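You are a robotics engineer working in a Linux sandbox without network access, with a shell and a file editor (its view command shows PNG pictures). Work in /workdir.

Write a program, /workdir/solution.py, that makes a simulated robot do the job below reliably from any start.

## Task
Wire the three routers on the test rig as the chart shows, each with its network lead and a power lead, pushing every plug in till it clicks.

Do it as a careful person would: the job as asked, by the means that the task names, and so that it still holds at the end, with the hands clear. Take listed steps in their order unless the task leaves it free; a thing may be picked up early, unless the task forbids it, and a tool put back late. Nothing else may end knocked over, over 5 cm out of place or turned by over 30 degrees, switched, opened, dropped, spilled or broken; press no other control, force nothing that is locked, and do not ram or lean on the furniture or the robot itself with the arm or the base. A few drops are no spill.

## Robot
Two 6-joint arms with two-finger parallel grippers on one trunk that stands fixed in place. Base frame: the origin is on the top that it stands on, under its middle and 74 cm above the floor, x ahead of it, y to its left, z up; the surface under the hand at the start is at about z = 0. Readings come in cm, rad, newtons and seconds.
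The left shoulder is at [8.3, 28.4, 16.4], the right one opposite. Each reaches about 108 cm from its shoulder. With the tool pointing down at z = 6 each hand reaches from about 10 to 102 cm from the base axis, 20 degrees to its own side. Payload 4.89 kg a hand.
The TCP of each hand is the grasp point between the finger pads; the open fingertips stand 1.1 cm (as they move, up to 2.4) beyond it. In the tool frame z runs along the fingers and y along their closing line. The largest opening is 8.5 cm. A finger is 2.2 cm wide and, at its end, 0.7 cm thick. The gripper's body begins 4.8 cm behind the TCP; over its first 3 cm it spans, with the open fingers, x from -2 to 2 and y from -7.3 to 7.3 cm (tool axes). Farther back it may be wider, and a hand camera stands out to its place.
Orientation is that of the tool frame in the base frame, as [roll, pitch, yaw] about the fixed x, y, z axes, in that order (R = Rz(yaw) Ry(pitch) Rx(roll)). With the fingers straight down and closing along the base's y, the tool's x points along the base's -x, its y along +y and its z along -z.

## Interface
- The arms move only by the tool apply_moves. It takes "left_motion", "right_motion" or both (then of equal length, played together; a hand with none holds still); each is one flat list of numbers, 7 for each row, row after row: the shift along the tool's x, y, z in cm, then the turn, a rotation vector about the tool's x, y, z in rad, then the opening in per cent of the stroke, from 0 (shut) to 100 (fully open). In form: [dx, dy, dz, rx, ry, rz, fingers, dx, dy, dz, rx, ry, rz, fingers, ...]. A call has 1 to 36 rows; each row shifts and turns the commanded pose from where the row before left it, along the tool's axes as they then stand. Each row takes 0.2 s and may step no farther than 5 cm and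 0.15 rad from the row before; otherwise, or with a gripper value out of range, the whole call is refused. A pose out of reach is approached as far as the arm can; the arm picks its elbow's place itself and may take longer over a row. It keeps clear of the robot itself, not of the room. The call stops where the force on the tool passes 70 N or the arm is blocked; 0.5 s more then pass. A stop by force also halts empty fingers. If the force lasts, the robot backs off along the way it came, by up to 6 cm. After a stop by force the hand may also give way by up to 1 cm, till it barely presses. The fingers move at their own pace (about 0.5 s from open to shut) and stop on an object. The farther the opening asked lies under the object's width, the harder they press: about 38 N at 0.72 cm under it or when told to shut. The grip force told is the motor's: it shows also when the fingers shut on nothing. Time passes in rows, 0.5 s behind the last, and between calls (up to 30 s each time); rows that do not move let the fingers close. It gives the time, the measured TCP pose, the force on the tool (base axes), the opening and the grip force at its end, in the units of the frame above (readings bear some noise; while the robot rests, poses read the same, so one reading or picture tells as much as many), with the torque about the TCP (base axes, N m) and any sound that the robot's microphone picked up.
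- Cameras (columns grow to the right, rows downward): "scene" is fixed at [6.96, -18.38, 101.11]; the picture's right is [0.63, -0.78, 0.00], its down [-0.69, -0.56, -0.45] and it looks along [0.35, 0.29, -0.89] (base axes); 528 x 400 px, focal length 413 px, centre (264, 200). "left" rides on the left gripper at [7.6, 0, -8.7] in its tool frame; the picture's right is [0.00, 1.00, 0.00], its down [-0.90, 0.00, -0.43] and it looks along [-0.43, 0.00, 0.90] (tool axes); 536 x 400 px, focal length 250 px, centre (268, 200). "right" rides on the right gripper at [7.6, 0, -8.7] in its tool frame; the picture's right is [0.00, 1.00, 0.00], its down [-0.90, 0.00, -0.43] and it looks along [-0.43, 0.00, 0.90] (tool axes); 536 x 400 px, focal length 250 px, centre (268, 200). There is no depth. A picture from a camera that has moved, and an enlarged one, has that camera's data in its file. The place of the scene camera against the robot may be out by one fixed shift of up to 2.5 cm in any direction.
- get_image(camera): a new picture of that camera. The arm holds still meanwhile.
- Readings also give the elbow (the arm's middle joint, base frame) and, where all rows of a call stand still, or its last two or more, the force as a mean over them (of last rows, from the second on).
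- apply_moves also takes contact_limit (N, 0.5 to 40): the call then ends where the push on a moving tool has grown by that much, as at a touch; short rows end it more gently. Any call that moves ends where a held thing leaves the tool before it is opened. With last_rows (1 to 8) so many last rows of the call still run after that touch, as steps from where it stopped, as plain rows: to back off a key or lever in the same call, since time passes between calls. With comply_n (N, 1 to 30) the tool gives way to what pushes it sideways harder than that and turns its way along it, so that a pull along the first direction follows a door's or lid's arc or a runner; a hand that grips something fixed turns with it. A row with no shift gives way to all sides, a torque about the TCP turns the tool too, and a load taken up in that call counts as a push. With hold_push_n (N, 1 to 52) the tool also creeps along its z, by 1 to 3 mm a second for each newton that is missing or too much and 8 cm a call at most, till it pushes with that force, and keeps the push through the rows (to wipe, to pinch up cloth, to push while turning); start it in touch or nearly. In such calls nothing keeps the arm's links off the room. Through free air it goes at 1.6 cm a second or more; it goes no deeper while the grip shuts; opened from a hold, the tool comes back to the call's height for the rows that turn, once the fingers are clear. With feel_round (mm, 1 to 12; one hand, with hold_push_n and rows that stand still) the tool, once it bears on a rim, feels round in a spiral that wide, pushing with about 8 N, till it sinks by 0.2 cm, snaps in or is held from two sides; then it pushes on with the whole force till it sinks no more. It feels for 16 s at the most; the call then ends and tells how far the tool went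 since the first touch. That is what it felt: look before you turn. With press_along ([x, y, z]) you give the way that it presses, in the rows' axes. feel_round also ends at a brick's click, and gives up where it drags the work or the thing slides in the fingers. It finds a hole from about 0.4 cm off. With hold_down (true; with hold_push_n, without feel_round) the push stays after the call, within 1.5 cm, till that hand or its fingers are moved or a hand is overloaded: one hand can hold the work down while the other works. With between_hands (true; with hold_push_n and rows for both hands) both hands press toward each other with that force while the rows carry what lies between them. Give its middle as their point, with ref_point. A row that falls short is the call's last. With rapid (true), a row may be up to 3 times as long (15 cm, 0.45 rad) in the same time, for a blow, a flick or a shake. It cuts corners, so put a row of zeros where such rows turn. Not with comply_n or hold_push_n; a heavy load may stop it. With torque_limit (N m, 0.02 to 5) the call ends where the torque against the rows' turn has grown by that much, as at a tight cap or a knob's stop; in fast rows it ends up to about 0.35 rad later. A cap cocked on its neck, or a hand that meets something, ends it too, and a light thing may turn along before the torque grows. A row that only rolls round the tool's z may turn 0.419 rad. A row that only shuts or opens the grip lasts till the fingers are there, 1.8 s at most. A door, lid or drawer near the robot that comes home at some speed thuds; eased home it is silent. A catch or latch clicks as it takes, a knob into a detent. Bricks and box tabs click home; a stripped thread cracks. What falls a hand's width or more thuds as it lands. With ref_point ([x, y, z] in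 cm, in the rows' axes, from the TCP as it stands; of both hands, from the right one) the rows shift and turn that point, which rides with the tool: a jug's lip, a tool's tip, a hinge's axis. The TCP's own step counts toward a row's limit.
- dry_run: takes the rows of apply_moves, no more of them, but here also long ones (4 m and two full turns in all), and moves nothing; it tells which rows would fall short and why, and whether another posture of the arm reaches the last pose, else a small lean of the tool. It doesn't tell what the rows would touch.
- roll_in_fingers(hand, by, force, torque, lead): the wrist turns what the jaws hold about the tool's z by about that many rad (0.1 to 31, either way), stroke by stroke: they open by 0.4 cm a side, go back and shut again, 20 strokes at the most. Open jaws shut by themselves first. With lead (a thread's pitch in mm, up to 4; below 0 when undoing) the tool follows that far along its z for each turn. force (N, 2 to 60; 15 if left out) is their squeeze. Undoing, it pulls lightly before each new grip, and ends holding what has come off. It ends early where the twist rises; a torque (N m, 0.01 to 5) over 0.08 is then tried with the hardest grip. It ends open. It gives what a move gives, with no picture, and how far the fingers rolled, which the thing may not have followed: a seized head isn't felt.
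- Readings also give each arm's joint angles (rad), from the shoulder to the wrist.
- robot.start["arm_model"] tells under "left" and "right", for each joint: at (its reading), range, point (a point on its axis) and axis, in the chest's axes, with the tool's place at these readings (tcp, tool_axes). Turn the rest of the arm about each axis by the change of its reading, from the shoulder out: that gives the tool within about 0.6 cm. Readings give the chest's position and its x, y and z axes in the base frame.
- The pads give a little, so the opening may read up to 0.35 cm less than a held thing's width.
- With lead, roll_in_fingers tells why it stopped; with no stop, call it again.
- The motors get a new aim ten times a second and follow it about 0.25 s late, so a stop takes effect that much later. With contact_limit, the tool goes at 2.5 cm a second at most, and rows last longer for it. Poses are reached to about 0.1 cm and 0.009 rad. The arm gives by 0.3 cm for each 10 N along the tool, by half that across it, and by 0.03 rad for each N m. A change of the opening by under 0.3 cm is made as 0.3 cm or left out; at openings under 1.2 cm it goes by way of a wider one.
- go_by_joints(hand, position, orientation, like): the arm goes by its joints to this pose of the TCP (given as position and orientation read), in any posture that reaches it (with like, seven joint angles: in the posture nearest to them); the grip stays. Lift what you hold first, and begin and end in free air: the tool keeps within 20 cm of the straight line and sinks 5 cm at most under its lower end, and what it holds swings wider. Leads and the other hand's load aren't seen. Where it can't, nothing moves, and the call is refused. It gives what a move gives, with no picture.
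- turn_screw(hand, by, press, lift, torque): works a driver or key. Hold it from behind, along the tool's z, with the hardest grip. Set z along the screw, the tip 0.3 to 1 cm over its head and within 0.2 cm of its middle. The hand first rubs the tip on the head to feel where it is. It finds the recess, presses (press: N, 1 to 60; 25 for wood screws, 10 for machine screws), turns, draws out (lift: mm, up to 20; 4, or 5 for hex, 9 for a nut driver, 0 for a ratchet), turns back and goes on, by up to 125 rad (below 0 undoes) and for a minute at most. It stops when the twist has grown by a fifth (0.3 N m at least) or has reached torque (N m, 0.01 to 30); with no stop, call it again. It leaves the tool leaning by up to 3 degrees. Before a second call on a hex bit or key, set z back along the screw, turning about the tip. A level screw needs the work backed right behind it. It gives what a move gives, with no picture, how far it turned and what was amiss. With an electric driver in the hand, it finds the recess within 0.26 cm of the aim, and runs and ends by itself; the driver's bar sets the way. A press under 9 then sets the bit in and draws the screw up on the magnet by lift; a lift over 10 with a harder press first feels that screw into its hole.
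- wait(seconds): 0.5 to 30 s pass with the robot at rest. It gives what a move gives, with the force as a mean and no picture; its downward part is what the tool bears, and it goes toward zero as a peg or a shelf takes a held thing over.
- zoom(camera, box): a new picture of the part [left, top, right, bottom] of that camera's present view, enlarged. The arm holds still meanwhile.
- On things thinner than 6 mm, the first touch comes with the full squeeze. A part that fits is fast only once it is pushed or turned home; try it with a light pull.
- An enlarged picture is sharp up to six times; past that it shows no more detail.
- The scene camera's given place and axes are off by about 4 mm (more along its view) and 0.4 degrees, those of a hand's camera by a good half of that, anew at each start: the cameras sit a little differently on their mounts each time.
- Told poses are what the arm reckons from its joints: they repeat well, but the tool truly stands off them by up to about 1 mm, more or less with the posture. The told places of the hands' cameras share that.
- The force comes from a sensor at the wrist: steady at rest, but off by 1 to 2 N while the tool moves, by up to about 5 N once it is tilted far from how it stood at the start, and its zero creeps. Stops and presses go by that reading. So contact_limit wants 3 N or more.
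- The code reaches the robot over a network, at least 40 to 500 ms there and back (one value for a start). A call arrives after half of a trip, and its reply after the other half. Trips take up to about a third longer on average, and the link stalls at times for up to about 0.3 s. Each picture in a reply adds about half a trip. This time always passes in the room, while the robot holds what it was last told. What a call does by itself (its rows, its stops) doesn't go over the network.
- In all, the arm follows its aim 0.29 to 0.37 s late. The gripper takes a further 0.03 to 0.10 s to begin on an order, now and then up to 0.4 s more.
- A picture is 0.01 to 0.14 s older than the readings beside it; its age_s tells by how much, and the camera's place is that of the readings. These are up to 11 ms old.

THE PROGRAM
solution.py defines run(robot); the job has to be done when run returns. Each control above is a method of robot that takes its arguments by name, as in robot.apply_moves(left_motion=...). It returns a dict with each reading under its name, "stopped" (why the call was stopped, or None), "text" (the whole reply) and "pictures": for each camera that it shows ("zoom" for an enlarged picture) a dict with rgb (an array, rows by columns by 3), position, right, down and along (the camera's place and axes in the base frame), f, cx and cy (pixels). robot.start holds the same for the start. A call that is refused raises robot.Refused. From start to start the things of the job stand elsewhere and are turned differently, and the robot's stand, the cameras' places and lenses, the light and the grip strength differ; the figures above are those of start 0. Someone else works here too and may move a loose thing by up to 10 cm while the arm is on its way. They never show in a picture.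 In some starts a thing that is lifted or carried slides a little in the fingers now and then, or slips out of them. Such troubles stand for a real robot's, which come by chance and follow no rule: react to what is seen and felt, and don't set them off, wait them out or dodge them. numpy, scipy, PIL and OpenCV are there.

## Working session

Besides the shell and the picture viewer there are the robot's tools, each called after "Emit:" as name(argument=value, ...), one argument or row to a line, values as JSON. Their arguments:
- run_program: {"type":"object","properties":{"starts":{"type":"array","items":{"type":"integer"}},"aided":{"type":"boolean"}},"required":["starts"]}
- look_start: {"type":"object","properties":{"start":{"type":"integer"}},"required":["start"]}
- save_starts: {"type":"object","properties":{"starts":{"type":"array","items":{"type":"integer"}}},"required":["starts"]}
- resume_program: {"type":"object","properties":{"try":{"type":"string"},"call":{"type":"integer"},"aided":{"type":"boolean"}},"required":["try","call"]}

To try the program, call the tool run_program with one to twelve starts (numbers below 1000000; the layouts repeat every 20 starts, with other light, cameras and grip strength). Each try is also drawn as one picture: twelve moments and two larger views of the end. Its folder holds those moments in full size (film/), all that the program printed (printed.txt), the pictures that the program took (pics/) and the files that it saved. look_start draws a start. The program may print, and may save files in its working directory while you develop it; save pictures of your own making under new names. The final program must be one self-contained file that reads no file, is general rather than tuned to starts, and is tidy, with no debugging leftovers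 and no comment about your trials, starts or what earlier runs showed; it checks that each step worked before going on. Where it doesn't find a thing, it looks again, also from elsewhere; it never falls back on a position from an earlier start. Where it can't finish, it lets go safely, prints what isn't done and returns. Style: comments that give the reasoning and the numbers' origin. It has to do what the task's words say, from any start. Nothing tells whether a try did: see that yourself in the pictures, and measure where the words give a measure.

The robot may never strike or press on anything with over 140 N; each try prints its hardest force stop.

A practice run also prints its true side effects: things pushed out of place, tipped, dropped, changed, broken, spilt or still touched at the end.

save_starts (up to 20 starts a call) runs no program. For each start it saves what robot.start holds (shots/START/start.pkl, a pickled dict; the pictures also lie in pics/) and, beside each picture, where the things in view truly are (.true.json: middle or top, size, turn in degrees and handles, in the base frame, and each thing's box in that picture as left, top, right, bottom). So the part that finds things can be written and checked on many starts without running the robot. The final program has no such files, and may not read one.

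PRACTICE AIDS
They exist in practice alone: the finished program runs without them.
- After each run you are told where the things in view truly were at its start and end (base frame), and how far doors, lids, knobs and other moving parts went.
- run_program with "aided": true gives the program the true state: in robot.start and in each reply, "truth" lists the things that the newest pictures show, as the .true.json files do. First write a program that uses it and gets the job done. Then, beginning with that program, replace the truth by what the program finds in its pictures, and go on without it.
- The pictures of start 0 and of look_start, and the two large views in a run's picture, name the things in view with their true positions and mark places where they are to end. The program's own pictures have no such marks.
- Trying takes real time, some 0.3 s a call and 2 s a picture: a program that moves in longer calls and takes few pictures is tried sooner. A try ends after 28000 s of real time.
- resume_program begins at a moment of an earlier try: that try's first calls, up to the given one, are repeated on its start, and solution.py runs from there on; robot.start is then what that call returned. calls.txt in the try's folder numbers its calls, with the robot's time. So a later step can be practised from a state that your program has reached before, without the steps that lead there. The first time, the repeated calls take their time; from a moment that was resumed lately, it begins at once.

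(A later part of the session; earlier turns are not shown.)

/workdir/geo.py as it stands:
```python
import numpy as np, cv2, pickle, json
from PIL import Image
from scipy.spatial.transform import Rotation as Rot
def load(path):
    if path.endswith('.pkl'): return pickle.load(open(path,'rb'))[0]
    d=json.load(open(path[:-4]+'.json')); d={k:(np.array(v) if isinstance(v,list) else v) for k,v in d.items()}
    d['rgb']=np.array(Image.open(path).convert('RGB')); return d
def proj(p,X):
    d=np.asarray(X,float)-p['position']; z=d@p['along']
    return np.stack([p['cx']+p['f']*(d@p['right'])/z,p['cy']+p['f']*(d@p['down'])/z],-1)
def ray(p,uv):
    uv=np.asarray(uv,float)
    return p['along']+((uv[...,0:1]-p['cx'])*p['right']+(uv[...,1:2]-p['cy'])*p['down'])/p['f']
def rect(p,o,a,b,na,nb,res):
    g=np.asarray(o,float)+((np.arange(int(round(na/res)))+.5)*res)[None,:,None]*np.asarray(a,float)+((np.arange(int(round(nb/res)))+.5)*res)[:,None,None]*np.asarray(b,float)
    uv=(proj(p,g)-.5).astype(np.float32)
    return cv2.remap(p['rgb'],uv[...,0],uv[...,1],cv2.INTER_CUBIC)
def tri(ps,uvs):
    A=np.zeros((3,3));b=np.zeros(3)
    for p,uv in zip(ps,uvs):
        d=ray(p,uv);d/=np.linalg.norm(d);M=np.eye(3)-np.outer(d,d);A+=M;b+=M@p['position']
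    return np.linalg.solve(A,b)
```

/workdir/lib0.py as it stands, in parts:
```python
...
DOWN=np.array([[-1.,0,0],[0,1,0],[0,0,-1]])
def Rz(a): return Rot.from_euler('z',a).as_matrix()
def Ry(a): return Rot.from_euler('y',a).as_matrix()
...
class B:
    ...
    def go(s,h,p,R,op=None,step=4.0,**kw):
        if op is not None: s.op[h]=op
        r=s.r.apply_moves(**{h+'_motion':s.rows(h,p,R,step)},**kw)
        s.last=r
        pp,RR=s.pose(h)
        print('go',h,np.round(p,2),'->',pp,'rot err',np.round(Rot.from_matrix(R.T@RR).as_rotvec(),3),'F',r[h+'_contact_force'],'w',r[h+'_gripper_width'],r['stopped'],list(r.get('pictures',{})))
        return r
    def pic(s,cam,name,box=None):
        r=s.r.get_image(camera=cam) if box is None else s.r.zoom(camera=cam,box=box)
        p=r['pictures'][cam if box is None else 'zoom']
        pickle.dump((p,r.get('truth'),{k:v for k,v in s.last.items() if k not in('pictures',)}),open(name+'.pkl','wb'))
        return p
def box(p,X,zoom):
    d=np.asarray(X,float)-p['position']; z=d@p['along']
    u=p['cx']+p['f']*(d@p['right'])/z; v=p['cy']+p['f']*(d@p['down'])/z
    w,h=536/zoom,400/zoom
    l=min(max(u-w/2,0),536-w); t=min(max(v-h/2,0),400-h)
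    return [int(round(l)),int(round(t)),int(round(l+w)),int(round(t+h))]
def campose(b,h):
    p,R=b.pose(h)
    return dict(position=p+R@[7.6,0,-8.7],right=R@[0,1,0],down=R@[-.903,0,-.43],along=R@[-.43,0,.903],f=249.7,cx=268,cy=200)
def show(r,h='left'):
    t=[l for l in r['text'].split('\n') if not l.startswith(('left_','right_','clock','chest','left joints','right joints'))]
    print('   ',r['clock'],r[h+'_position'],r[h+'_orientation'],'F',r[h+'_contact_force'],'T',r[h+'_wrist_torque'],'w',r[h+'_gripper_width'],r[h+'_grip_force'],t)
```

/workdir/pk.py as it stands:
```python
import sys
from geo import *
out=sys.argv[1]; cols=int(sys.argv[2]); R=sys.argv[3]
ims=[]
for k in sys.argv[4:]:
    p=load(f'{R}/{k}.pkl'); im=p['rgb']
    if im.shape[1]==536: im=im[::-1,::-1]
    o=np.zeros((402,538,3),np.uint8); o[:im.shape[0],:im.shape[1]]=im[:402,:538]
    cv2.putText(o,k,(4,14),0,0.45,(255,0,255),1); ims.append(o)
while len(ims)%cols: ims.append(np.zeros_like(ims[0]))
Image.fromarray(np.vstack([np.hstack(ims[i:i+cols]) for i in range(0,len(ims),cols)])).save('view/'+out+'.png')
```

Emit:
resume_program(
  try="005_start0",
  call=32,
)

```text
start 0: the program ran to its end; ended at 78 s after 35 calls; force stops 0; side effects: none; picture: runs/006_start0/film.png
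truly, at the start (base frame, cm): yellow network lead middle [38.4, 18.8, 1.7]; yellow network plug middle [38.4, 36.0, 2.0], turned 0.0 degrees; yellow network plug middle [38.4, 1.5, 2.0], turned -180.0 degrees; green network lead middle [35.2, -1.3, 1.7]; green network plug middle [35.2, 17.5, 2.0], turned 0.0 degrees; green network plug middle [35.2, -20.0, 2.0], turned -180.0 degrees; red network lead middle [32.0, 5.7, 1.7]; red network plug middle [32.0, 35.5, 2.0], turned 0.0 degrees; red network plug middle [32.0, -24.0, 2.0], turned -180.0 degrees; black power lead middle [28.7, 10.8, 1.6]; black power plug middle [28.8, 36.8, 2.0], turned 0.0 degrees; black power plug middle [28.8, -15.3, 2.0], turned 180.0 degrees; black power lead middle [25.5, 0.7, 1.6]; black power plug middle [25.6, 26.8, 2.0], turned 0.0 degrees; black power plug middle [25.6, -25.3, 2.0], turned 180.0 degrees; black power lead middle [22.6, 7.8, 1.6]
truly, at the end (base frame, cm): yellow network lead middle [37.0, 24.2, 1.7]; yellow network plug middle [42.1, 40.0, 2.0], turned -37.0 degrees; yellow network plug middle [37.8, 7.2, 2.0], turned -170.0 degrees; green network lead middle [35.2, -1.3, 1.7]; green network plug middle [35.1, 17.5, 2.0], turned 1.0 degrees; green network plug middle [35.2, -20.0, 2.0], turned -180.0 degrees; red network lead middle [32.0, 5.7, 1.7]; red network plug middle [32.0, 35.5, 2.0], turned 0.0 degrees; black power lead middle [28.7, 10.8, 1.6]; black power plug middle [28.8, 36.8, 2.0], turned 0.0 degrees; black power plug middle [28.8, -15.3, 2.0], turned 180.0 degrees; black power lead middle [25.5, 0.7, 1.6]; black power plug middle [25.6, 26.8, 2.0], turned 0.0 degrees; black power lead middle [22.6, 7.8, 1.6]; black power plug middle [22.6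, 33.8, 2.0], turned 0.0 degrees; router test rig middle [38.8, 5.7, 4.1], turned -90.0 degrees
[43.78, 35.55, 6.92] [3.138, 0.001, -3.142] F [-5.0, 0.7, 1.5] T [-0.02, -0.03, 0.02] w 1.48 37.7 []
    54.4 [43.78, 35.55, 6.92] [3.138, 0.001, -3.142] F [-4.5, 0.5, 1.3] T [0.02, 0.02, 0.03] w 1.48 37.6 []
    55.7 [43.82, 35.54, 6.92] [3.138, -0.002, 3.141] F [-8.5, 1.3, 2.5] T [0.0, 0.1, 0.03] w 1.48 38.5 []
    57.0 [43.9, 35.54, 6.91] [3.138, -0.002, 3.141] F [-9.7, 1.4, 2.7] T [0.01, 0.05, 0.02] w 1.48 37.9 []
    58.2 [43.9, 35.54, 6.91] [3.138, -0.002, 3.141] F [-15.3, 2.4, 4.0] T [0.0, -0.07, 0.02] w 1.48 38.1 []
['stopped', 'text', 'clock', 'left_position', 'left_orientation', 'left_contact_force', 'left_mean force', 'left_wrist_torque', 'left_gripper_width', 'left_grip_force', 'left_joint angles', 'left_elbow', 'right_position', 'right_orientation', 'right_contact_force', 'right_mean force', 'right_wrist_torque', 'right_gripper_width', 'right_grip_force', 'right_joint angles', 'right_elbow', "left joints allow a turn about the tool's z of", 'chest position', 'chest axes', 'pictures']
    60.7 [43.9, 35.54, 6.91] [3.138, 0.0, 3.141] F [-10.0, 1.5, 2.8] T [0.0, 0.0, 0.02] w 1.48 37.7 []
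    62.0 [43.9, 35.54, 6.91] [3.138, 0.002, 3.141] F [-5.0, 0.9, 1.2] T [-0.01, 0.03, 0.02] w 1.48 37.9 []
    63.3 [43.9, 35.54, 6.91] [3.138, 0.002, 3.141] F [-4.8, 0.5, 1.5] T [0.02, 0.03, 0.02] w 1.48 37.9 []
    64.6 [43.89, 35.54, 6.9] [3.138, 0.005, 3.141] F [-0.8, -0.1, 0.0] T [0.02, -0.03, 0.02] w 1.48 38.3 []
    65.9 [43.88, 35.55, 6.89] [3.14, 0.011, 3.14] F [4.1, -0.8, 0.2] T [-0.01, -0.09, 0.01] w 1.48 37.3 []
    67.2 [43.87, 35.54, 6.89] [3.138, 0.013, -3.142] F [6.6, 1.1, 0.6] T [0.0, -0.16, 0.02] w 1.48 37.7 []
    68.4 [43.84, 35.54, 6.89] [3.14, 0.014, 3.14] F [7.5, -0.8, 0.4] T [-0.08, -0.18, -0.01] w 1.48 37.4 []
    69.7 [43.52, 35.54, 6.89] [3.138, 0.008, -3.141] F [2.1, 0.9, 0.1] T [0.0, -0.11, 0.03] w 1.48 37.7 []
    71.0 [43.43, 35.56, 6.92] [3.14, 0.008, 3.14] F [2.6, -0.2, 0.4] T [-0.01, -0.09, 0.01] w 1.48 38.1 []
    72.3 [43.36, 35.54, 6.89] [3.14, 0.008, 3.14] F [2.6, -0.7, 0.8] T [0.04, -0.08, 0.01] w 1.48 37.6 []
    73.6 [43.16, 35.54, 6.89] [3.14, 0.005, 3.14] F [-1.9, -0.9, 0.7] T [0.01, 0.01, -0.01] w 1.48 37.9 []
    74.9 [43.15, 35.54, 6.89] [3.14, 0.005, 3.14] F [-0.6, -0.2, -0.1] T [0.01, 0.0, 0.01] w 1.48 38.3 []
    76.4 [43.15, 35.53, 6.88] [3.14, 0.005, 3.14] F [0.1, -0.3, 0.0] T [0.03, 0.0, 0.0] w 1.89 0.1 []
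    77.9 [43.16, 35.55, 10.92] [3.14, 0.005, 3.141] F [0.0, 0.0, -0.3] T [-0.01, 0.0, -0.01] w 1.89 0.0 []
```

```bash
cd /workdir; head -17 runs/006_start0/printed.txt | cut -c1-260;  python3 pk.py a 2 runs/006_start0 a8 a9 a10 a11
```

```text
    39.0 [42.71, 35.56, 6.88] [3.138, 0.002, -3.141] F [-5.9, 0.5, 1.4] T [-0.01, -0.07, 0.03] w 1.52 37.6 []
    40.2 [42.71, 35.56, 6.88] [3.138, 0.002, -3.141] F [-5.7, 0.7, 1.1] T [-0.04, -0.05, 0.03] w 1.48 37.9 []
    41.5 [42.94, 35.54, 6.84] [3.138, 0.004, -3.141] F [-3.5, 0.9, 0.6] T [-0.04, -0.08, 0.02] w 1.48 37.7 []
    42.8 [42.98, 35.54, 6.85] [3.138, 0.004, -3.141] F [-4.4, 1.0, 0.8] T [-0.04, -0.01, 0.02] w 1.48 38.0 []
    44.1 [43.02, 35.56, 6.89] [3.14, 0.002, 3.14] F [-6.4, -0.9, 1.6] T [-0.03, -0.01, -0.01] w 1.48 37.8 []
    45.4 [43.07, 35.55, 6.89] [3.138, 0.0, -3.141] F [-8.5, 1.0, 2.5] T [0.04, 0.02, 0.02] w 1.48 38.0 []
    46.7 [43.08, 35.53, 6.91] [3.138, -0.002, 3.142] F [-9.5, 1.7, 2.8] T [0.0, 0.04, 0.03] w 1.48 38.0 []
    48.0 [43.16, 35.53, 6.89] [3.138, -0.004, 3.142] F [-12.9, 2.2, 3.7] T [0.03, 0.07, 0.03] w 1.48 37.9 []
    49.2 [43.19, 35.53, 6.89] [3.136, -0.005, -3.141] F [-13.8, 2.5, 3.4] T [0.02, 0.1, 0.04] w 1.48 38.2 []
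    50.5 [43.26, 35.53, 6.91] [3.138, -0.007, -3.141] F [-16.0, 0.3, 4.8] T [0.01, 0.11, 0.02] w 1.48 38.2 []
    51.8 [43.77, 35.55, 6.91] [3.14, 0.007, 3.14] F [0.6, -0.7, 0.1] T [0.02, -0.04, 0.0] w 1.48 37.9 []
    53.1 [43.78, 35.55, 6.92] [3.138, 0.001, -3.142] F [-5.0, 0.7, 1.5] T [-0.02, -0.03, 0.02] w 1.48 37.7 []
    54.4 [43.78, 35.55, 6.92] [3.138, 0.001, -3.142] F [-4.5, 0.5, 1.3] T [0.02, 0.02, 0.03] w 1.48 37.6 []
    55.7 [43.82, 35.54, 6.92] [3.138, -0.002, 3.141] F [-8.5, 1.3, 2.5] T [0.0, 0.1, 0.03] w 1.48 38.5 []
    57.0 [43.9, 35.54, 6.91] [3.138, -0.002, 3.141] F [-9.7, 1.4, 2.7] T [0.01, 0.05, 0.02] w 1.48 37.9 []
    58.2 [43.9, 35.54, 6.91] [3.138, -0.002, 3.141] F [-15.3, 2.4, 4.0] T [0.0, -0.07, 0.02] w 1.48 38.1 []
['stopped', 'text', 'clock', 'left_position', 'left_orientation', 'left_contact_force', 'left_mean force', 'left_wrist_torque', 'left_gripper_width', 'left_grip_force', 'left_joint angles', 'left_elbow', 'right_position', 'right_orientation', 'right_contact_fo
```

View /workdir/view/a.png

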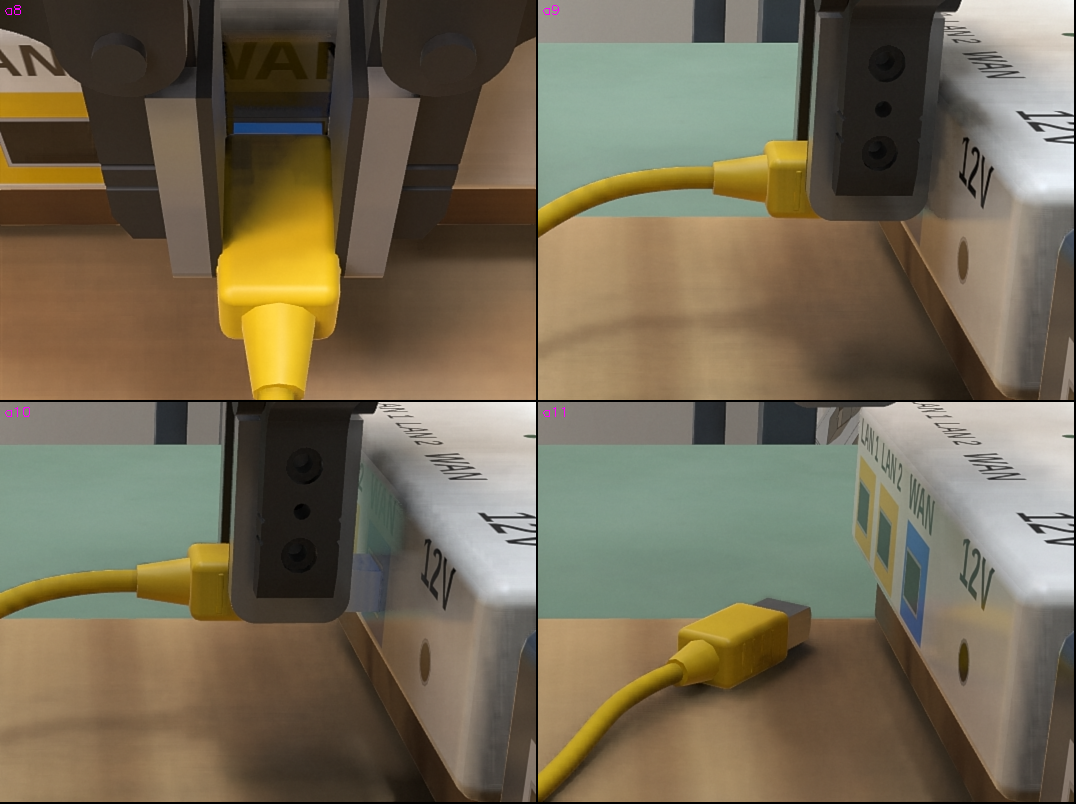

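```bash
cd /workdir; cat lib0.py > solution.py; cat >> solution.py <<'E'
def run(robot):
    b=B(robot)
    for i in range(13):
        r=robot.apply_moves(left_motion=[-0.1,0,0,0,0,0,0]+[0]*7*2); show(r)
        if i in (3,7,8,9,10,11,12):
            b.pic('right',f'b{i}',box(campose(b,'right'),[43,35.5,4.8],6))
            print([t for t in r['truth'] if t['name']=='yellow network plug'][:1])
E
```

```text
(no output)
```

Emit:
resume_program(
  try="005_start0",
  call=32,
  aided=true,
)

```text
start 0: the program ran to its end; ended at 55 s after 20 calls; force stops 0; side effects: rig yellow lead a is still touched; picture: runs/007_start0/film.png
truly, at the start (base frame, cm): yellow network lead middle [38.4, 18.8, 1.7]; yellow network plug middle [38.4, 36.0, 2.0], turned 0.0 degrees; yellow network plug middle [38.4, 1.5, 2.0], turned -180.0 degrees; green network lead middle [35.2, -1.3, 1.7]; green network plug middle [35.2, 17.5, 2.0], turned 0.0 degrees; green network plug middle [35.2, -20.0, 2.0], turned -180.0 degrees; red network lead middle [32.0, 5.7, 1.7]; red network plug middle [32.0, 35.5, 2.0], turned 0.0 degrees; red network plug middle [32.0, -24.0, 2.0], turned -180.0 degrees; black power lead middle [28.7, 10.8, 1.6]; black power plug middle [28.8, 36.8, 2.0], turned 0.0 degrees; black power plug middle [28.8, -15.3, 2.0], turned 180.0 degrees; black power lead middle [25.5, 0.7, 1.6]; black power plug middle [25.6, 26.8, 2.0], turned 0.0 degrees; black power plug middle [25.6, -25.3, 2.0], turned 180.0 degrees; black power lead middle [22.6, 7.8, 1.6]
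truly, at the end (base frame, cm): yellow network lead middle [36.4, 23.9, 2.5]; yellow network plug middle [43.4, 35.5, 4.7], turned -90.0 degrees; yellow network plug middle [37.8, 7.2, 2.0], turned -171.0 degrees; green network lead middle [35.2, -1.2, 1.7]; green network plug middle [35.2, 17.5, 2.0], turned 0.0 degrees; green network plug middle [35.2, -20.0, 2.0], turned -180.0 degrees; red network lead middle [32.0, 5.7, 1.7]; red network plug middle [32.0, 35.5, 2.0], turned 0.0 degrees; black power lead middle [28.7, 10.8, 1.6]; black power plug middle [28.8, 36.8, 2.0], turned 0.0 degrees; black power plug middle [28.8, -15.3, 2.0], turned 180.0 degrees; black power lead middle [25.5, 0.7, 1.6]; black power plug middle [25.6, 26.8, 2.0], turned 0.0 degrees; black power lead middle [22.6, 7.8, 1.6]; black power plug middle [22.6, 33.8, 2.0], turned 0.0 degrees; router test rig middle [38.8, 5.7, 4.1], turned -90.0 degrees
    39.0 [42.71, 35.56, 6.88] [3.138, 0.002, -3.141] F [-5.9, 0.5, 1.4] T [-0.01, -0.07, 0.03] w 1.52 37.6 []
    40.2 [42.71, 35.56, 6.88] [3.138, 0.002, -3.141] F [-5.7, 0.7, 1.1] T [-0.04, -0.05, 0.03] w 1.48 37.9 []
    41.5 [42.94, 35.54, 6.84] [3.138, 0.004, -3.141] F [-3.5, 0.9, 0.6] T [-0.04, -0.08, 0.02] w 1.48 37.7 []
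    42.8 [42.98, 35.54, 6.85] [3.138, 0.004, -3.141] F [-4.4, 1.0, 0.8] T [-0.04, -0.01, 0.02] w 1.48 38.0 []
[{'name': 'yellow network plug', 'centre': [43.2, 35.5, 4.8], 'size': [1.5, 1.2, 4.9], 'yaw': -90.0, 'tilt': 90, 'foot_top_z': [4.2, 5.4]}]
    44.2 [43.02, 35.56, 6.89] [3.14, 0.002, 3.14] F [-6.6, -0.9, 2.2] T [-0.05, -0.04, -0.02] w 1.48 37.8 []
    45.5 [43.06, 35.55, 6.89] [3.138, 0.0, -3.141] F [-8.4, 1.5, 3.0] T [-0.03, 0.03, 0.03] w 1.48 38.0 []
    46.8 [43.12, 35.54, 6.91] [3.14, -0.002, 3.14] F [-10.6, 0.0, 3.7] T [-0.06, 0.07, 0.0] w 1.48 38.0 []
    48.0 [43.15, 35.54, 6.91] [3.14, -0.004, 3.14] F [-11.8, -0.2, 3.6] T [-0.04, 0.07, 0.0] w 1.48 37.9 []
[{'name': 'yellow network plug', 'centre': [43.4, 35.5, 4.8], 'size': [1.5, 1.2, 4.9], 'yaw': -90.0, 'tilt': 90, 'foot_top_z': [4.2, 5.4]}]
    49.4 [43.18, 35.51, 6.9] [3.138, -0.005, 3.142] F [-13.6, 2.5, 4.0] T [-0.04, 0.14, 0.03] w 1.48 37.6 []
[{'name': 'yellow network plug', 'centre': [43.4, 35.5, 4.8], 'size': [1.5, 1.2, 4.9], 'yaw': -90.0, 'tilt': 90, 'foot_top_z': [4.2, 5.4]}]
    50.8 [43.24, 35.55, 6.91] [3.138, -0.007, -3.141] F [-15.8, 0.3, 4.2] T [0.01, 0.12, 0.01] w 1.48 37.9 []
[{'name': 'yellow network plug', 'centre': [43.5, 35.5, 4.8], 'size': [1.5, 1.2, 4.9], 'yaw': -90.0, 'tilt': 90, 'foot_top_z': [4.2, 5.4]}]
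    52.1 [43.78, 35.55, 6.9] [3.14, 0.004, -3.141] F [-1.7, 0.6, 0.1] T [-0.05, -0.02, 0.01] w 1.52 37.6 []
[{'name': 'yellow network plug', 'centre': [43.4, 35.5, 4.7], 'size': [1.5, 1.2, 4.9], 'yaw': -90.0, 'tilt': 92, 'foot_top_z': [4.1, 5.4]}]
    53.5 [43.79, 35.54, 6.91] [3.138, 0.002, -3.141] F [-6.2, 0.8, 1.2] T [-0.01, 0.01, 0.02] w 1.52 37.7 []
[{'name': 'yellow network plug', 'centre': [43.4, 35.5, 4.7], 'size': [1.5, 1.2, 4.9], 'yaw': -90.0, 'tilt': 92, 'foot_top_z': [4.1, 5.4]}]
    54.8 [43.8, 35.55, 6.91] [3.14, 0.0, 3.14] F [-8.7, -0.8, 1.8] T [-0.06, 0.07, -0.01] w 1.52 38.0 []
[{'name': 'yellow network plug', 'centre': [43.4, 35.5, 4.7], 'size': [1.5, 1.2, 4.9], 'yaw': -90.0, 'tilt': 92, 'foot_top_z': [4.1, 5.4]}]
```

```bash
cd /workdir; cat lib0.py > solution.py; cat >> solution.py <<'E'
def tr(r,name='yellow network plug'):
    print('      ',[(t['centre'],t['yaw'],t['tilt']) for t in r['truth'] if t['name']==name])
def run(robot):
    b=B(robot)
    r=robot.apply_moves(left_motion=[-0.2,0,0,0,0,0,0]*4+[0]*7*2); show(r); tr(r)
    for i in range(8):
        r=robot.apply_moves(left_motion=[-0.1,0,0,0,0,0,0]); show(r); tr(r)
E
```

```text
(no output)
```

Emit:
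resume_program(
  try="005_start0",
  call=32,
  aided=true,
)

```text
start 0: the program ran to its end; ended at 47 s after 9 calls; force stops 0; side effects: rig board is still touched; rig yellow lead a is still touched; picture: runs/008_start0/film.png
truly, at the start (base frame, cm): yellow network lead middle [38.4, 18.8, 1.7]; yellow network plug middle [38.4, 36.0, 2.0], turned 0.0 degrees; yellow network plug middle [38.4, 1.5, 2.0], turned -180.0 degrees; green network lead middle [35.2, -1.3, 1.7]; green network plug middle [35.2, 17.5, 2.0], turned 0.0 degrees; green network plug middle [35.2, -20.0, 2.0], turned -180.0 degrees; red network lead middle [32.0, 5.7, 1.7]; red network plug middle [32.0, 35.5, 2.0], turned 0.0 degrees; red network plug middle [32.0, -24.0, 2.0], turned -180.0 degrees; black power lead middle [28.7, 10.8, 1.6]; black power plug middle [28.8, 36.8, 2.0], turned 0.0 degrees; black power plug middle [28.8, -15.3, 2.0], turned 180.0 degrees; black power lead middle [25.5, 0.7, 1.6]; black power plug middle [25.6, 26.8, 2.0], turned 0.0 degrees; black power plug middle [25.6, -25.3, 2.0], turned 180.0 degrees; black power lead middle [22.6, 7.8, 1.6]
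truly, at the end (base frame, cm): yellow network lead middle [36.5, 24.0, 2.7]; yellow network plug middle [43.7, 35.5, 4.8], turned -90.0 degrees; yellow network plug middle [37.8, 7.3, 2.0], turned -171.0 degrees; green network lead middle [35.2, -1.2, 1.7]; green network plug middle [35.2, 17.5, 2.0], turned 0.0 degrees; green network plug middle [35.2, -20.0, 2.0], turned -180.0 degrees; red network lead middle [32.0, 5.7, 1.7]; red network plug middle [32.0, 35.5, 2.0], turned 0.0 degrees; black power lead middle [28.7, 10.8, 1.6]; black power plug middle [28.8, 36.8, 2.0], turned 0.0 degrees; black power plug middle [28.8, -15.3, 2.0], turned 180.0 degrees; black power lead middle [25.5, 0.7, 1.6]; black power plug middle [25.6, 26.8, 2.0], turned 0.0 degrees; black power lead middle [22.6, 7.8, 1.6]; black power plug middle [22.6, 33.8, 2.0], turned 0.0 degrees; router test rig middle [38.8, 5.7, 4.1], turned -90.0 degrees
    39.6 [43.19, 35.53, 6.9] [3.138, -0.004, -3.142] F [-12.7, -0.2, 4.2] T [0.06, 0.1, 0.01] w 1.52 37.8 []
       [([43.4, 35.5, 4.8], -90.0, 90), ([37.8, 7.2, 2.0], -171.0, 90)]
    40.5 [43.21, 35.52, 6.91] [3.138, -0.005, -3.142] F [-14.6, 1.5, 4.5] T [0.12, 0.09, 0.04] w 1.48 37.9 []
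       [([43.4, 35.5, 4.8], -90.0, 90), ([37.8, 7.2, 2.0], -171.0, 90)]
    41.5 [43.71, 35.57, 6.88] [3.139, 0.004, -3.142] F [-0.7, 0.0, 0.3] T [-0.01, -0.11, -0.01] w 1.52 0.0 []
       [([43.5, 35.5, 4.8], -90.0, 90), ([37.8, 7.2, 2.0], -171.0, 90)]
    42.4 [43.72, 35.57, 6.89] [3.138, 0.002, -3.142] F [-5.7, 0.8, 1.7] T [0.01, -0.07, 0.01] w 1.48 37.6 []
       [([43.5, 35.5, 4.8], -90.0, 90), ([37.8, 7.2, 2.0], -171.0, 90)]
    43.2 [43.72, 35.57, 6.89] [3.138, 0.002, -3.142] F [-5.1, 0.7, 1.6] T [0.01, -0.01, 0.02] w 1.48 37.5 []
       [([43.5, 35.5, 4.8], -90.0, 90), ([37.8, 7.2, 2.0], -171.0, 90)]
    44.1 [43.77, 35.53, 6.9] [3.138, -0.002, 3.141] F [-9.0, 1.1, 2.7] T [0.05, 0.03, 0.02] w 1.48 37.4 []
       [([43.5, 35.5, 4.8], -90.0, 89), ([37.8, 7.2, 2.0], -171.0, 90)]
    45.0 [43.85, 35.53, 6.9] [3.138, -0.002, 3.141] F [-9.0, 1.1, 2.2] T [0.07, 0.06, 0.03] w 1.48 38.0 []
       [([43.6, 35.5, 4.8], -90.0, 89), ([37.8, 7.2, 2.0], -171.0, 90)]
    45.9 [43.9, 35.54, 6.91] [3.138, -0.002, 3.141] F [-10.5, 1.6, 2.8] T [0.01, 0.03, 0.01] w 1.48 38.0 []
       [([43.7, 35.5, 4.8], -90.0, 89), ([37.8, 7.3, 2.0], -171.0, 90)]
    46.8 [43.9, 35.54, 6.91] [3.138, -0.002, 3.141] F [-15.7, 2.4, 3.9] T [0.02, -0.04, 0.0] w 1.48 37.9 []
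       [([43.7, 35.5, 4.8], -90.0, 89), ([37.8, 7.3, 2.0], -171.0, 90)]
```

```bash
cd /workdir; cat lib0.py > solution.py; cat >> solution.py <<'E'
def tr(r,name='yellow network plug'):
    print('      ',[(t['centre'],t['yaw'],t['tilt']) for t in r['truth'] if t['name']==name][:1])
def run(robot):
    b=B(robot)
    b.op['left']=0
    b.go('left',[40.5,35.55,6.9],DOWN)
    b.go('left',[41.8,33.2,6.9],DOWN)
    r=robot.apply_moves(left_motion=[-0.2,0,0,0,0,0,0]*4+[0]*7*2); show(r); tr(r)
    for i in range(14):
        r=robot.apply_moves(left_motion=[-0.1,0,0,0,0,0,0]); show(r); tr(r)
E
```

```text
(no output)
```

Emit:
resume_program(
  try="005_start0",
  call=31,
  aided=true,
)

```text
start 0: the program ran to its end; ended at 51 s after 17 calls; force stops 0; side effects: none; picture: runs/009_start0/film.png
truly, at the start (base frame, cm): yellow network lead middle [38.4, 18.8, 1.7]; yellow network plug middle [38.4, 36.0, 2.0], turned 0.0 degrees; yellow network plug middle [38.4, 1.5, 2.0], turned -180.0 degrees; green network lead middle [35.2, -1.3, 1.7]; green network plug middle [35.2, 17.5, 2.0], turned 0.0 degrees; green network plug middle [35.2, -20.0, 2.0], turned -180.0 degrees; red network lead middle [32.0, 5.7, 1.7]; red network plug middle [32.0, 35.5, 2.0], turned 0.0 degrees; red network plug middle [32.0, -24.0, 2.0], turned -180.0 degrees; black power lead middle [28.7, 10.8, 1.6]; black power plug middle [28.8, 36.8, 2.0], turned 0.0 degrees; black power plug middle [28.8, -15.3, 2.0], turned 180.0 degrees; black power lead middle [25.5, 0.7, 1.6]; black power plug middle [25.6, 26.8, 2.0], turned 0.0 degrees; black power plug middle [25.6, -25.3, 2.0], turned 180.0 degrees; black power lead middle [22.6, 7.8, 1.6]
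truly, at the end (base frame, cm): yellow network lead middle [37.2, 23.9, 1.7]; yellow network plug middle [42.7, 39.5, 2.0], turned -39.0 degrees; yellow network plug middle [37.9, 6.9, 2.0], turned -167.0 degrees; green network lead middle [35.2, -1.3, 1.7]; green network plug middle [34.7, 17.5, 2.0], turned 3.0 degrees; green network plug middle [35.2, -20.0, 2.0], turned 180.0 degrees; red network lead middle [32.0, 5.7, 1.7]; red network plug middle [32.1, 35.5, 2.0], turned 0.0 degrees; black power lead middle [28.8, 10.8, 1.6]; black power plug middle [28.8, 36.8, 2.0], turned 0.0 degrees; black power plug middle [28.8, -15.3, 2.0], turned 180.0 degrees; black power lead middle [25.6, 0.7, 1.6]; black power plug middle [25.6, 26.8, 2.0], turned 0.0 degrees; black power lead middle [22.6, 7.8, 1.6]; black power plug middle [22.7, 33.8, 2.0], turned 0.0 degrees; router test rig middle [38.9, 5.8, 4.1], turned -90.0 degrees
96] rot err [0.004 0.001 0.001] F [0.1, 0.0, 0.2] w 1.52 None []
go left [41.8 33.2  6.9] -> [41.74 33.19  6.85] rot err [0.004 0.002 0.002] F [0.1, 0.0, 0.5] w 1.52 None []
    38.3 [42.38, 33.12, 6.83] [3.14, -0.005, 3.14] F [-7.0, -0.3, -0.4] T [-0.06, 0.03, -0.02] w 1.52 38.3 []
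       [([42.6, 33.1, 4.7], -90.0, 90)]
    39.2 [42.39, 33.12, 6.83] [3.14, -0.009, 3.14] F [-11.5, -0.1, 1.3] T [0.0, 0.09, -0.01] w 1.52 37.5 []
       [([42.6, 33.1, 4.7], -90.0, 89)]
    40.1 [42.39, 33.13, 6.83] [3.141, -0.01, 3.138] F [-14.0, -1.1, 1.8] T [-0.1, 0.11, -0.05] w 1.48 37.7 []
       [([42.6, 33.1, 4.7], -90.0, 89)]
    41.0 [42.4, 33.12, 6.82] [3.138, -0.012, 3.14] F [-16.1, 0.6, 2.2] T [-0.02, 0.16, 0.0] w 1.48 37.6 []
       [([42.6, 33.1, 4.7], -90.0, 89)]
    41.9 [42.41, 33.12, 6.81] [3.138, -0.017, -3.141] F [-20.5, 1.3, 3.2] T [-0.03, 0.21, 0.01] w 1.48 38.1 []
       [([42.6, 33.1, 4.7], -90.0, 89)]
    42.7 [42.42, 33.13, 6.8] [3.14, -0.019, 3.14] F [-22.4, -0.4, 3.6] T [0.01, 0.3, -0.01] w 1.48 38.0 []
       [([42.6, 33.1, 4.7], -90.0, 89)]
    43.6 [42.48, 33.12, 6.79] [3.138, -0.019, -3.142] F [-22.9, 0.1, 4.6] T [0.03, 0.31, -0.01] w 1.48 37.3 []
       [([42.7, 33.1, 4.7], -90.0, 89)]
    44.7 [43.32, 33.19, 6.84] [3.14, 0.002, 3.139] F [-0.5, -0.3, 0.1] T [0.03, -0.08, 0.0] w 0.0 30.9 ['stopped in row 1 (left hand): the held thing left the tool; the commanded pose is now the measured one']
       [([42.7, 39.5, 2.0], -39.0, 90)]
    45.6 [43.45, 33.17, 6.85] [3.14, 0.002, 3.139] F [-0.9, -0.1, 0.1] T [-0.01, -0.13, 0.0] w 0.0 31.0 []
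       [([42.7, 39.5, 2.0], -39.0, 90)]
    46.5 [43.51, 33.24, 6.87] [3.14, 0.002, 3.139] F [-0.5, 0.1, -0.1] T [-0.03, -0.08, 0.0] w 0.0 30.6 []
       [([42.7, 39.5, 2.0], -39.0, 90)]
    47.3 [43.59, 33.16, 6.86] [3.14, 0.002, 3.139] F [-0.3, 0.0, -0.1] T [-0.01, -0.05, 0.0] w 0.0 31.2 []
       [([42.7, 39.5, 2.0], -39.0, 90)]
    48.2 [43.71, 33.16, 6.87] [3.14, 0.002, 3.139] F [-0.6, 0.0, 0.5] T [-0.01, -0.08, -0.01] w 0.0 30.7 []
       [([42.7, 39.5, 2.0], -39.0, 90)]
    49.1 [43.81, 33.2, 6.83] [3.14, 0.002, 3.139] F [-0.4, 0.1, 0.4] T [-0.02, -0.06, -0.01] w 0.0 30.1 []
       [([42.7, 39.5, 2.0], -39.0, 90)]
    50.0 [43.93, 33.18, 6.84] [3.14, 0.002, 3.139] F [-0.5, 0.2, 0.5] T [-0.05, -0.08, -0.01] w 0.0 30.5 []
       [([42.7, 39.5, 2.0], -39.0, 90)]
    50.9 [43.93, 33.18, 6.84] [3.14, 0.002, 3.139] F [-0.8, 0.1, 0.7] T [-0.05, -0.11, -0.01] w 0.0 31.1 []
       [([42.7, 39.5, 2.0], -39.0, 90)]
```

```bash
cd /workdir; cat lib0.py > solution.py; cat >> solution.py <<'E'
def tr(r,name='yellow network plug'):
    print('      ',[(t['centre'],t['yaw'],t['tilt']) for t in r['truth'] if t['name']==name][:1])
def run(robot):
    b=B(robot)
    r=robot.apply_moves(left_motion=[-0.2,0,0,0,0,0,0]*3+[0]*7*2); show(r); tr(r)
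    r=robot.apply_moves(left_motion=[0.25,0,0,0,0,0,0]+[0]*7*2); show(r); tr(r)
    r=robot.apply_moves(left_motion=[0,0,0,0,0,0,23]*2); show(r); tr(r)
    r=robot.apply_moves(left_motion=[1.3,0,0,0,0,0,23]*2+[0,0,0,0,0,0,23]); show(r); tr(r)
    b.pic('right','b0',box(campose(b,'right'),[43,35.5,4.8],6))
    r=robot.apply_moves(left_motion=[0,0,0,0,0,0,0]*2); show(r); tr(r)
    b.pic('right','b1',box(campose(b,'right'),[43,35.5,4.8],6))
    b.last=r
    b.pic('left','b2',box(campose(b,'left'),[43,35.5,4.8],4))
    for i in range(16):
        r=robot.apply_moves(left_motion=[-0.1,0,0,0,0,0,0]); show(r); tr(r)
        if r['left_contact_force'][0]<-22: break
    b.pic('right','b3',box(campose(b,'right'),[43,35.5,4.8],6))
    b.pic('left','b4',box(campose(b,'left'),[43,35.5,4.8],4))
    r=robot.apply_moves(left_motion=[0.5,0,0,0,0,0,0]+[0,0,0,0,0,0,23]*2+[0,0,-2,0,0,0,23]*2); show(r); tr(r)
    b.pic('right','b5',box(campose(b,'right'),[43,35.5,4.8],6))
E
```

```text
(no output)
```

Emit:
resume_program(
  try="005_start0",
  call=32,
  aided=true,
)

```text
start 0: the program ran to its end; ended at 61 s after 28 calls; force stops 0; side effects: none; picture: runs/010_start0/film.png
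truly, at the start (base frame, cm): yellow network lead middle [38.4, 18.8, 1.7]; yellow network plug middle [38.4, 36.0, 2.0], turned 0.0 degrees; yellow network plug middle [38.4, 1.5, 2.0], turned -180.0 degrees; green network lead middle [35.2, -1.3, 1.7]; green network plug middle [35.2, 17.5, 2.0], turned 0.0 degrees; green network plug middle [35.2, -20.0, 2.0], turned -180.0 degrees; red network lead middle [32.0, 5.7, 1.7]; red network plug middle [32.0, 35.5, 2.0], turned 0.0 degrees; red network plug middle [32.0, -24.0, 2.0], turned -180.0 degrees; black power lead middle [28.7, 10.8, 1.6]; black power plug middle [28.8, 36.8, 2.0], turned 0.0 degrees; black power plug middle [28.8, -15.3, 2.0], turned 180.0 degrees; black power lead middle [25.5, 0.7, 1.6]; black power plug middle [25.6, 26.8, 2.0], turned 0.0 degrees; black power plug middle [25.6, -25.3, 2.0], turned 180.0 degrees; black power lead middle [22.6, 7.8, 1.6]
truly, at the end (base frame, cm): yellow network lead middle [36.8, 24.1, 2.6]; yellow network plug middle [44.2, 35.6, 4.8], turned -90.0 degrees; yellow network plug middle [38.0, 7.4, 2.0], turned -170.0 degrees; green network lead middle [35.3, -1.2, 1.7]; green network plug middle [35.3, 17.6, 2.0], turned 0.0 degrees; green network plug middle [35.3, -20.0, 2.0], turned 180.0 degrees; red network lead middle [32.1, 5.8, 1.7]; red network plug middle [32.2, 35.5, 2.0], turned 0.0 degrees; black power lead middle [28.8, 10.8, 1.6]; black power plug middle [29.0, 36.9, 2.0], turned 0.0 degrees; black power plug middle [28.9, -15.3, 2.0], turned 180.0 degrees; black power lead middle [25.6, 0.8, 1.6]; black power plug middle [25.8, 26.9, 2.0], turned 0.0 degrees; black power lead middle [22.7, 7.8, 1.6]; black power plug middle [22.8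, 33.9, 2.0], turned 0.0 degrees; router test rig middle [39.0, 5.8, 4.1], turned -90.0 degrees
] [-3.141, 0.002, 3.138] F [-3.3, -1.7, 1.1] T [0.0, 0.05, -0.06] w 0.88 38.0 []
       [([43.3, 35.5, 4.8], -90.0, 91)]
    46.5 [40.48, 35.54, 6.85] [3.14, 0.0, 3.14] F [-5.1, -0.2, 1.3] T [0.04, 0.06, 0.01] w 0.88 38.1 []
       [([43.3, 35.5, 4.8], -90.0, 91)]
    47.4 [40.53, 35.54, 6.83] [3.14, -0.004, 3.14] F [-8.3, 0.4, 1.8] T [0.04, 0.13, 0.04] w 0.88 37.7 []
       [([43.3, 35.5, 4.8], -90.0, 91)]
    48.3 [40.57, 35.56, 6.85] [3.141, -0.007, 3.14] F [-10.1, -0.4, 0.6] T [0.0, 0.18, -0.01] w 0.88 38.1 []
       [([43.3, 35.5, 4.8], -90.0, 91)]
    49.2 [40.59, 35.54, 6.84] [3.141, -0.009, 3.138] F [-10.8, -0.4, 1.1] T [-0.03, 0.21, -0.03] w 0.88 37.3 []
       [([43.4, 35.5, 4.8], -90.0, 91)]
    50.0 [40.67, 35.55, 6.85] [3.141, -0.011, 3.14] F [-14.7, -0.3, 1.5] T [-0.01, 0.13, -0.01] w 0.88 38.3 []
       [([43.4, 35.5, 4.8], -90.0, 91)]
    50.9 [40.89, 35.56, 6.85] [3.14, -0.009, 3.138] F [-8.2, -0.6, 0.2] T [0.03, 0.17, 0.0] w 0.88 38.3 []
       [([43.7, 35.5, 4.8], -90.0, 91)]
    51.8 [40.98, 35.56, 6.83] [3.139, -0.007, 3.14] F [-8.2, 0.1, 0.2] T [0.04, 0.18, 0.03] w 0.88 38.0 ['heard: snap']
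       [([43.8, 35.5, 4.8], -90.0, 91)]
    52.7 [41.07, 35.56, 6.85] [3.141, -0.005, 3.138] F [-11.5, -0.9, 2.4] T [-0.02, 0.12, -0.03] w 0.88 37.6 []
       [([43.8, 35.5, 4.8], -90.0, 91)]
    53.6 [41.08, 35.54, 6.87] [3.14, -0.012, 3.14] F [-14.0, 0.8, 1.6] T [0.03, 0.25, 0.03] w 0.88 38.1 []
       [([43.9, 35.5, 4.8], -90.0, 91)]
    54.5 [41.09, 35.55, 6.86] [3.14, -0.012, 3.138] F [-17.7, -0.3, 4.0] T [-0.01, 0.2, -0.02] w 0.88 37.3 []
       [([43.9, 35.5, 4.8], -90.0, 91)]
    55.4 [41.1, 35.53, 6.87] [3.138, -0.016, 3.142] F [-18.4, 1.6, 2.6] T [0.03, 0.31, 0.05] w 0.88 38.1 []
       [([43.9, 35.5, 4.8], -90.0, 91)]
    56.2 [41.11, 35.54, 6.84] [3.14, -0.017, 3.14] F [-21.5, 0.6, 5.0] T [-0.01, 0.32, 0.0] w 0.88 37.8 []
       [([43.9, 35.5, 4.8], -90.0, 91)]
    57.1 [41.24, 35.54, 6.81] [3.14, -0.021, 3.14] F [-21.3, 1.3, 2.9] T [0.0, 0.37, 0.03] w 0.88 38.1 []
       [([44.0, 35.5, 4.7], -90.0, 92)]
    58.0 [41.33, 35.55, 6.81] [3.14, -0.019, 3.14] F [-21.4, 0.9, 3.2] T [0.04, 0.34, 0.01] w 0.88 38.1 []
       [([44.1, 35.5, 4.7], -90.0, 92)]
    58.9 [41.46, 35.56, 6.82] [3.14, -0.019, 3.14] F [-20.7, 1.2, 3.8] T [0.05, 0.32, 0.01] w 0.88 37.6 []
       [([44.2, 35.6, 4.7], -90.0, 92)]
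    60.9 [41.54, 35.52, 10.93] [3.141, 0.007, 3.14] F [-0.5, 0.0, 0.2] T [0.0, -0.08, -0.02] w 2.0 0.1 []
       [([44.2, 35.6, 4.8], -90.0, 90)]
```

```bash
cd /workdir; head -13 runs/010_start0/printed.txt | cut -c1-200;  python3 pk.py a 3 runs/010_start0 b0 b1 b2 b3 b4 b5
```

```text
    39.4 [43.07, 35.53, 6.89] [3.14, 0.0, 3.14] F [-8.4, -0.8, 3.5] T [0.02, -0.01, -0.01] w 1.52 37.8 []
       [([43.3, 35.5, 4.8], -90.0, 90)]
    40.6 [43.06, 35.53, 6.88] [3.14, 0.005, 3.14] F [-1.0, -0.3, -0.2] T [0.03, -0.06, 0.0] w 1.48 37.4 []
       [([43.3, 35.5, 4.8], -90.0, 90)]
    41.9 [43.06, 35.53, 6.88] [3.14, 0.005, 3.14] F [-0.3, -0.5, 0.2] T [0.06, -0.07, -0.02] w 2.0 0.1 []
       [([43.3, 35.5, 4.8], -89.0, 91)]
    43.2 [40.46, 35.53, 6.84] [3.14, 0.005, 3.141] F [0.4, -0.3, 0.2] T [0.04, 0.05, -0.01] w 2.0 0.0 []
       [([43.3, 35.5, 4.8], -89.0, 91)]
    44.6 [40.47, 35.53, 6.83] [3.14, 0.005, 3.141] F [0.4, -0.2, 0.0] T [0.06, 0.0, 0.01] w 0.88 37.7 []
       [([43.3, 35.5, 4.8], -90.0, 91)]
    45.6 [40.48, 35.55, 6.85] [-3.141, 0.002, 3.138] F [-3.3, -1.7, 1.1] T [0.0, 0.05, -0.06] w 0.88 38.0 []
       [([43.3, 35.5, 4.8], -90.0, 91)]
    46.5 [40.48, 35.54, 6.85] [3.14, 0.0, 3.14] F [-5.1, -0.2, 1.3] T [0.04, 0.06, 0.01] w 0.88 38.1 []
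```

View /workdir/view/a.png

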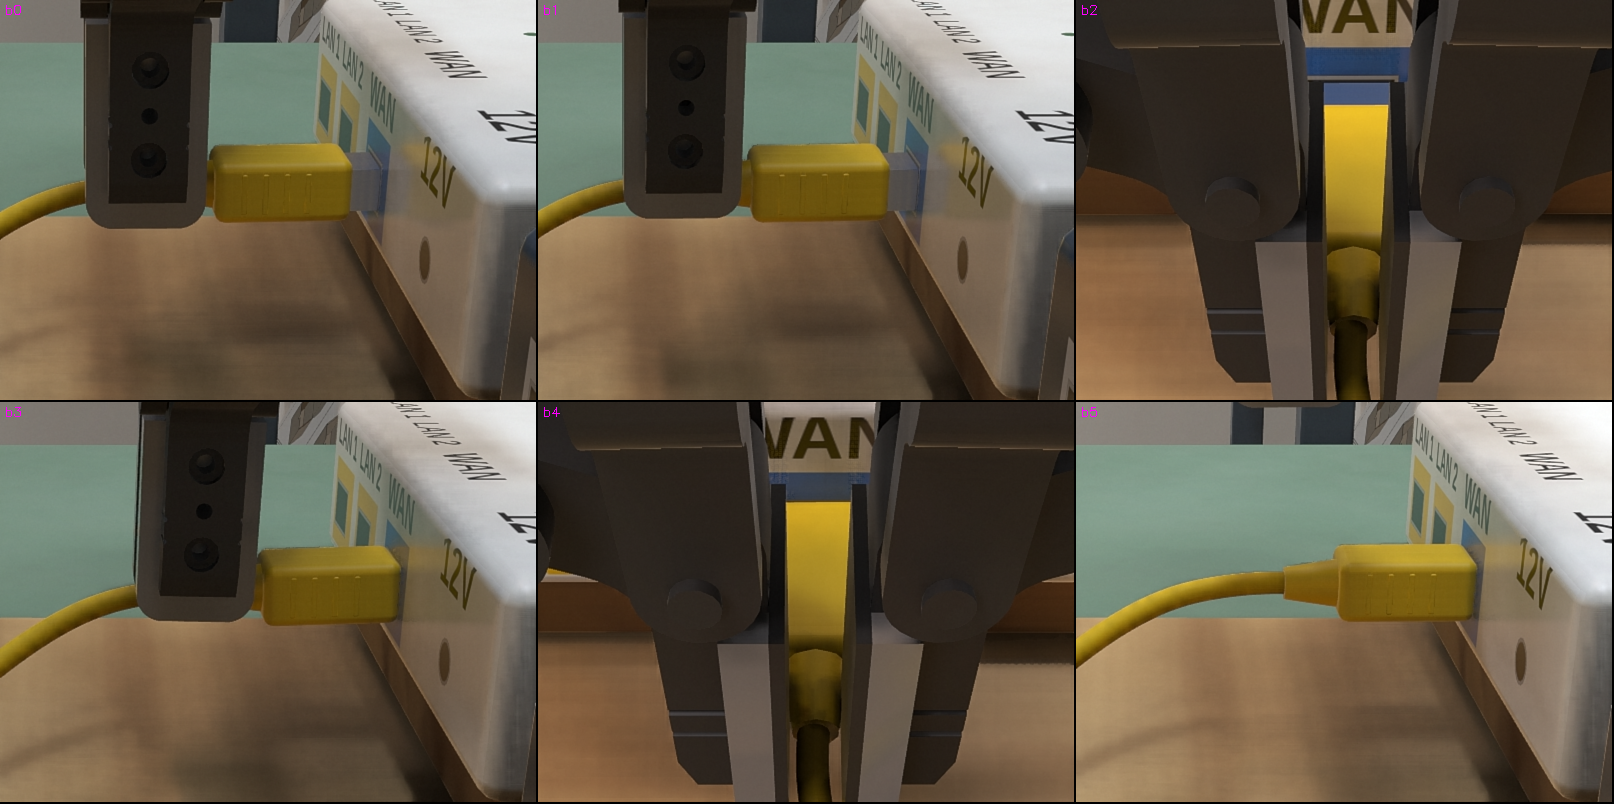

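```bash
cd /workdir; cat lib0.py > solution.py; cat >> solution.py <<'E'
def tr(r,name='yellow network plug'):
    print('      ',[(t['centre'],t['yaw'],t['tilt']) for t in r['truth'] if t['name']==name][:1])
def run(robot):
    b=B(robot)
    b.go('right',[33,-20,30],DOWN)
    b.op['left']=0
    for x,d in [(43.3,0.3),(43.3,0.55),(43.3,0.8),(43.3,1.1),(42.2,1.1),(41.9,1.1)]:
        z=5.4-d+2.4
        b.go('left',[x,33.2,z+2],DOWN)
        b.go('left',[x,33.2,z],DOWN)
        r=b.go('left',[x,34.6,z],DOWN,step=0.06,contact_limit=3)
        print('PROBE',x,d,r['left_position'])
        b.go('left',[x,33.2,z],DOWN)
    b.go('left',[40,33,12],DOWN,op=28)
    b.go('left',[29,36.8,12],Rz(np.pi/2)@DOWN)
    b.pic('left','c0',box(campose(b,'left'),[29,36.8,2],3))
    b.go('left',[29.0,36.7,4.1],Rz(np.pi/2)@DOWN)
    b.op['left']=0
    r=robot.apply_moves(left_motion=[0,0,0,0,0,0,0]*3); show(r); b.last=r
    b.go('left',[29,36.7,11],Rz(np.pi/2)@DOWN)
    b.go('left',[38,31.15,9],DOWN)
    b.go('left',[41.5,31.15,6.9],DOWN)
    b.go('right',[39,5,20],Rz(np.pi/2)@Ry(-0.7)@DOWN)
    b.go('right',[39,15,12],Rz(np.pi/2)@Ry(-0.7)@DOWN)
    b.pic('left','c1',box(campose(b,'left'),[43,31.15,4.8],4))
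    b.pic('right','c2',box(campose(b,'right'),[43,31.15,4.8],6))
    b.pic('scene','c3',[110,110,350,290])
E
```

```text
(no output)
```

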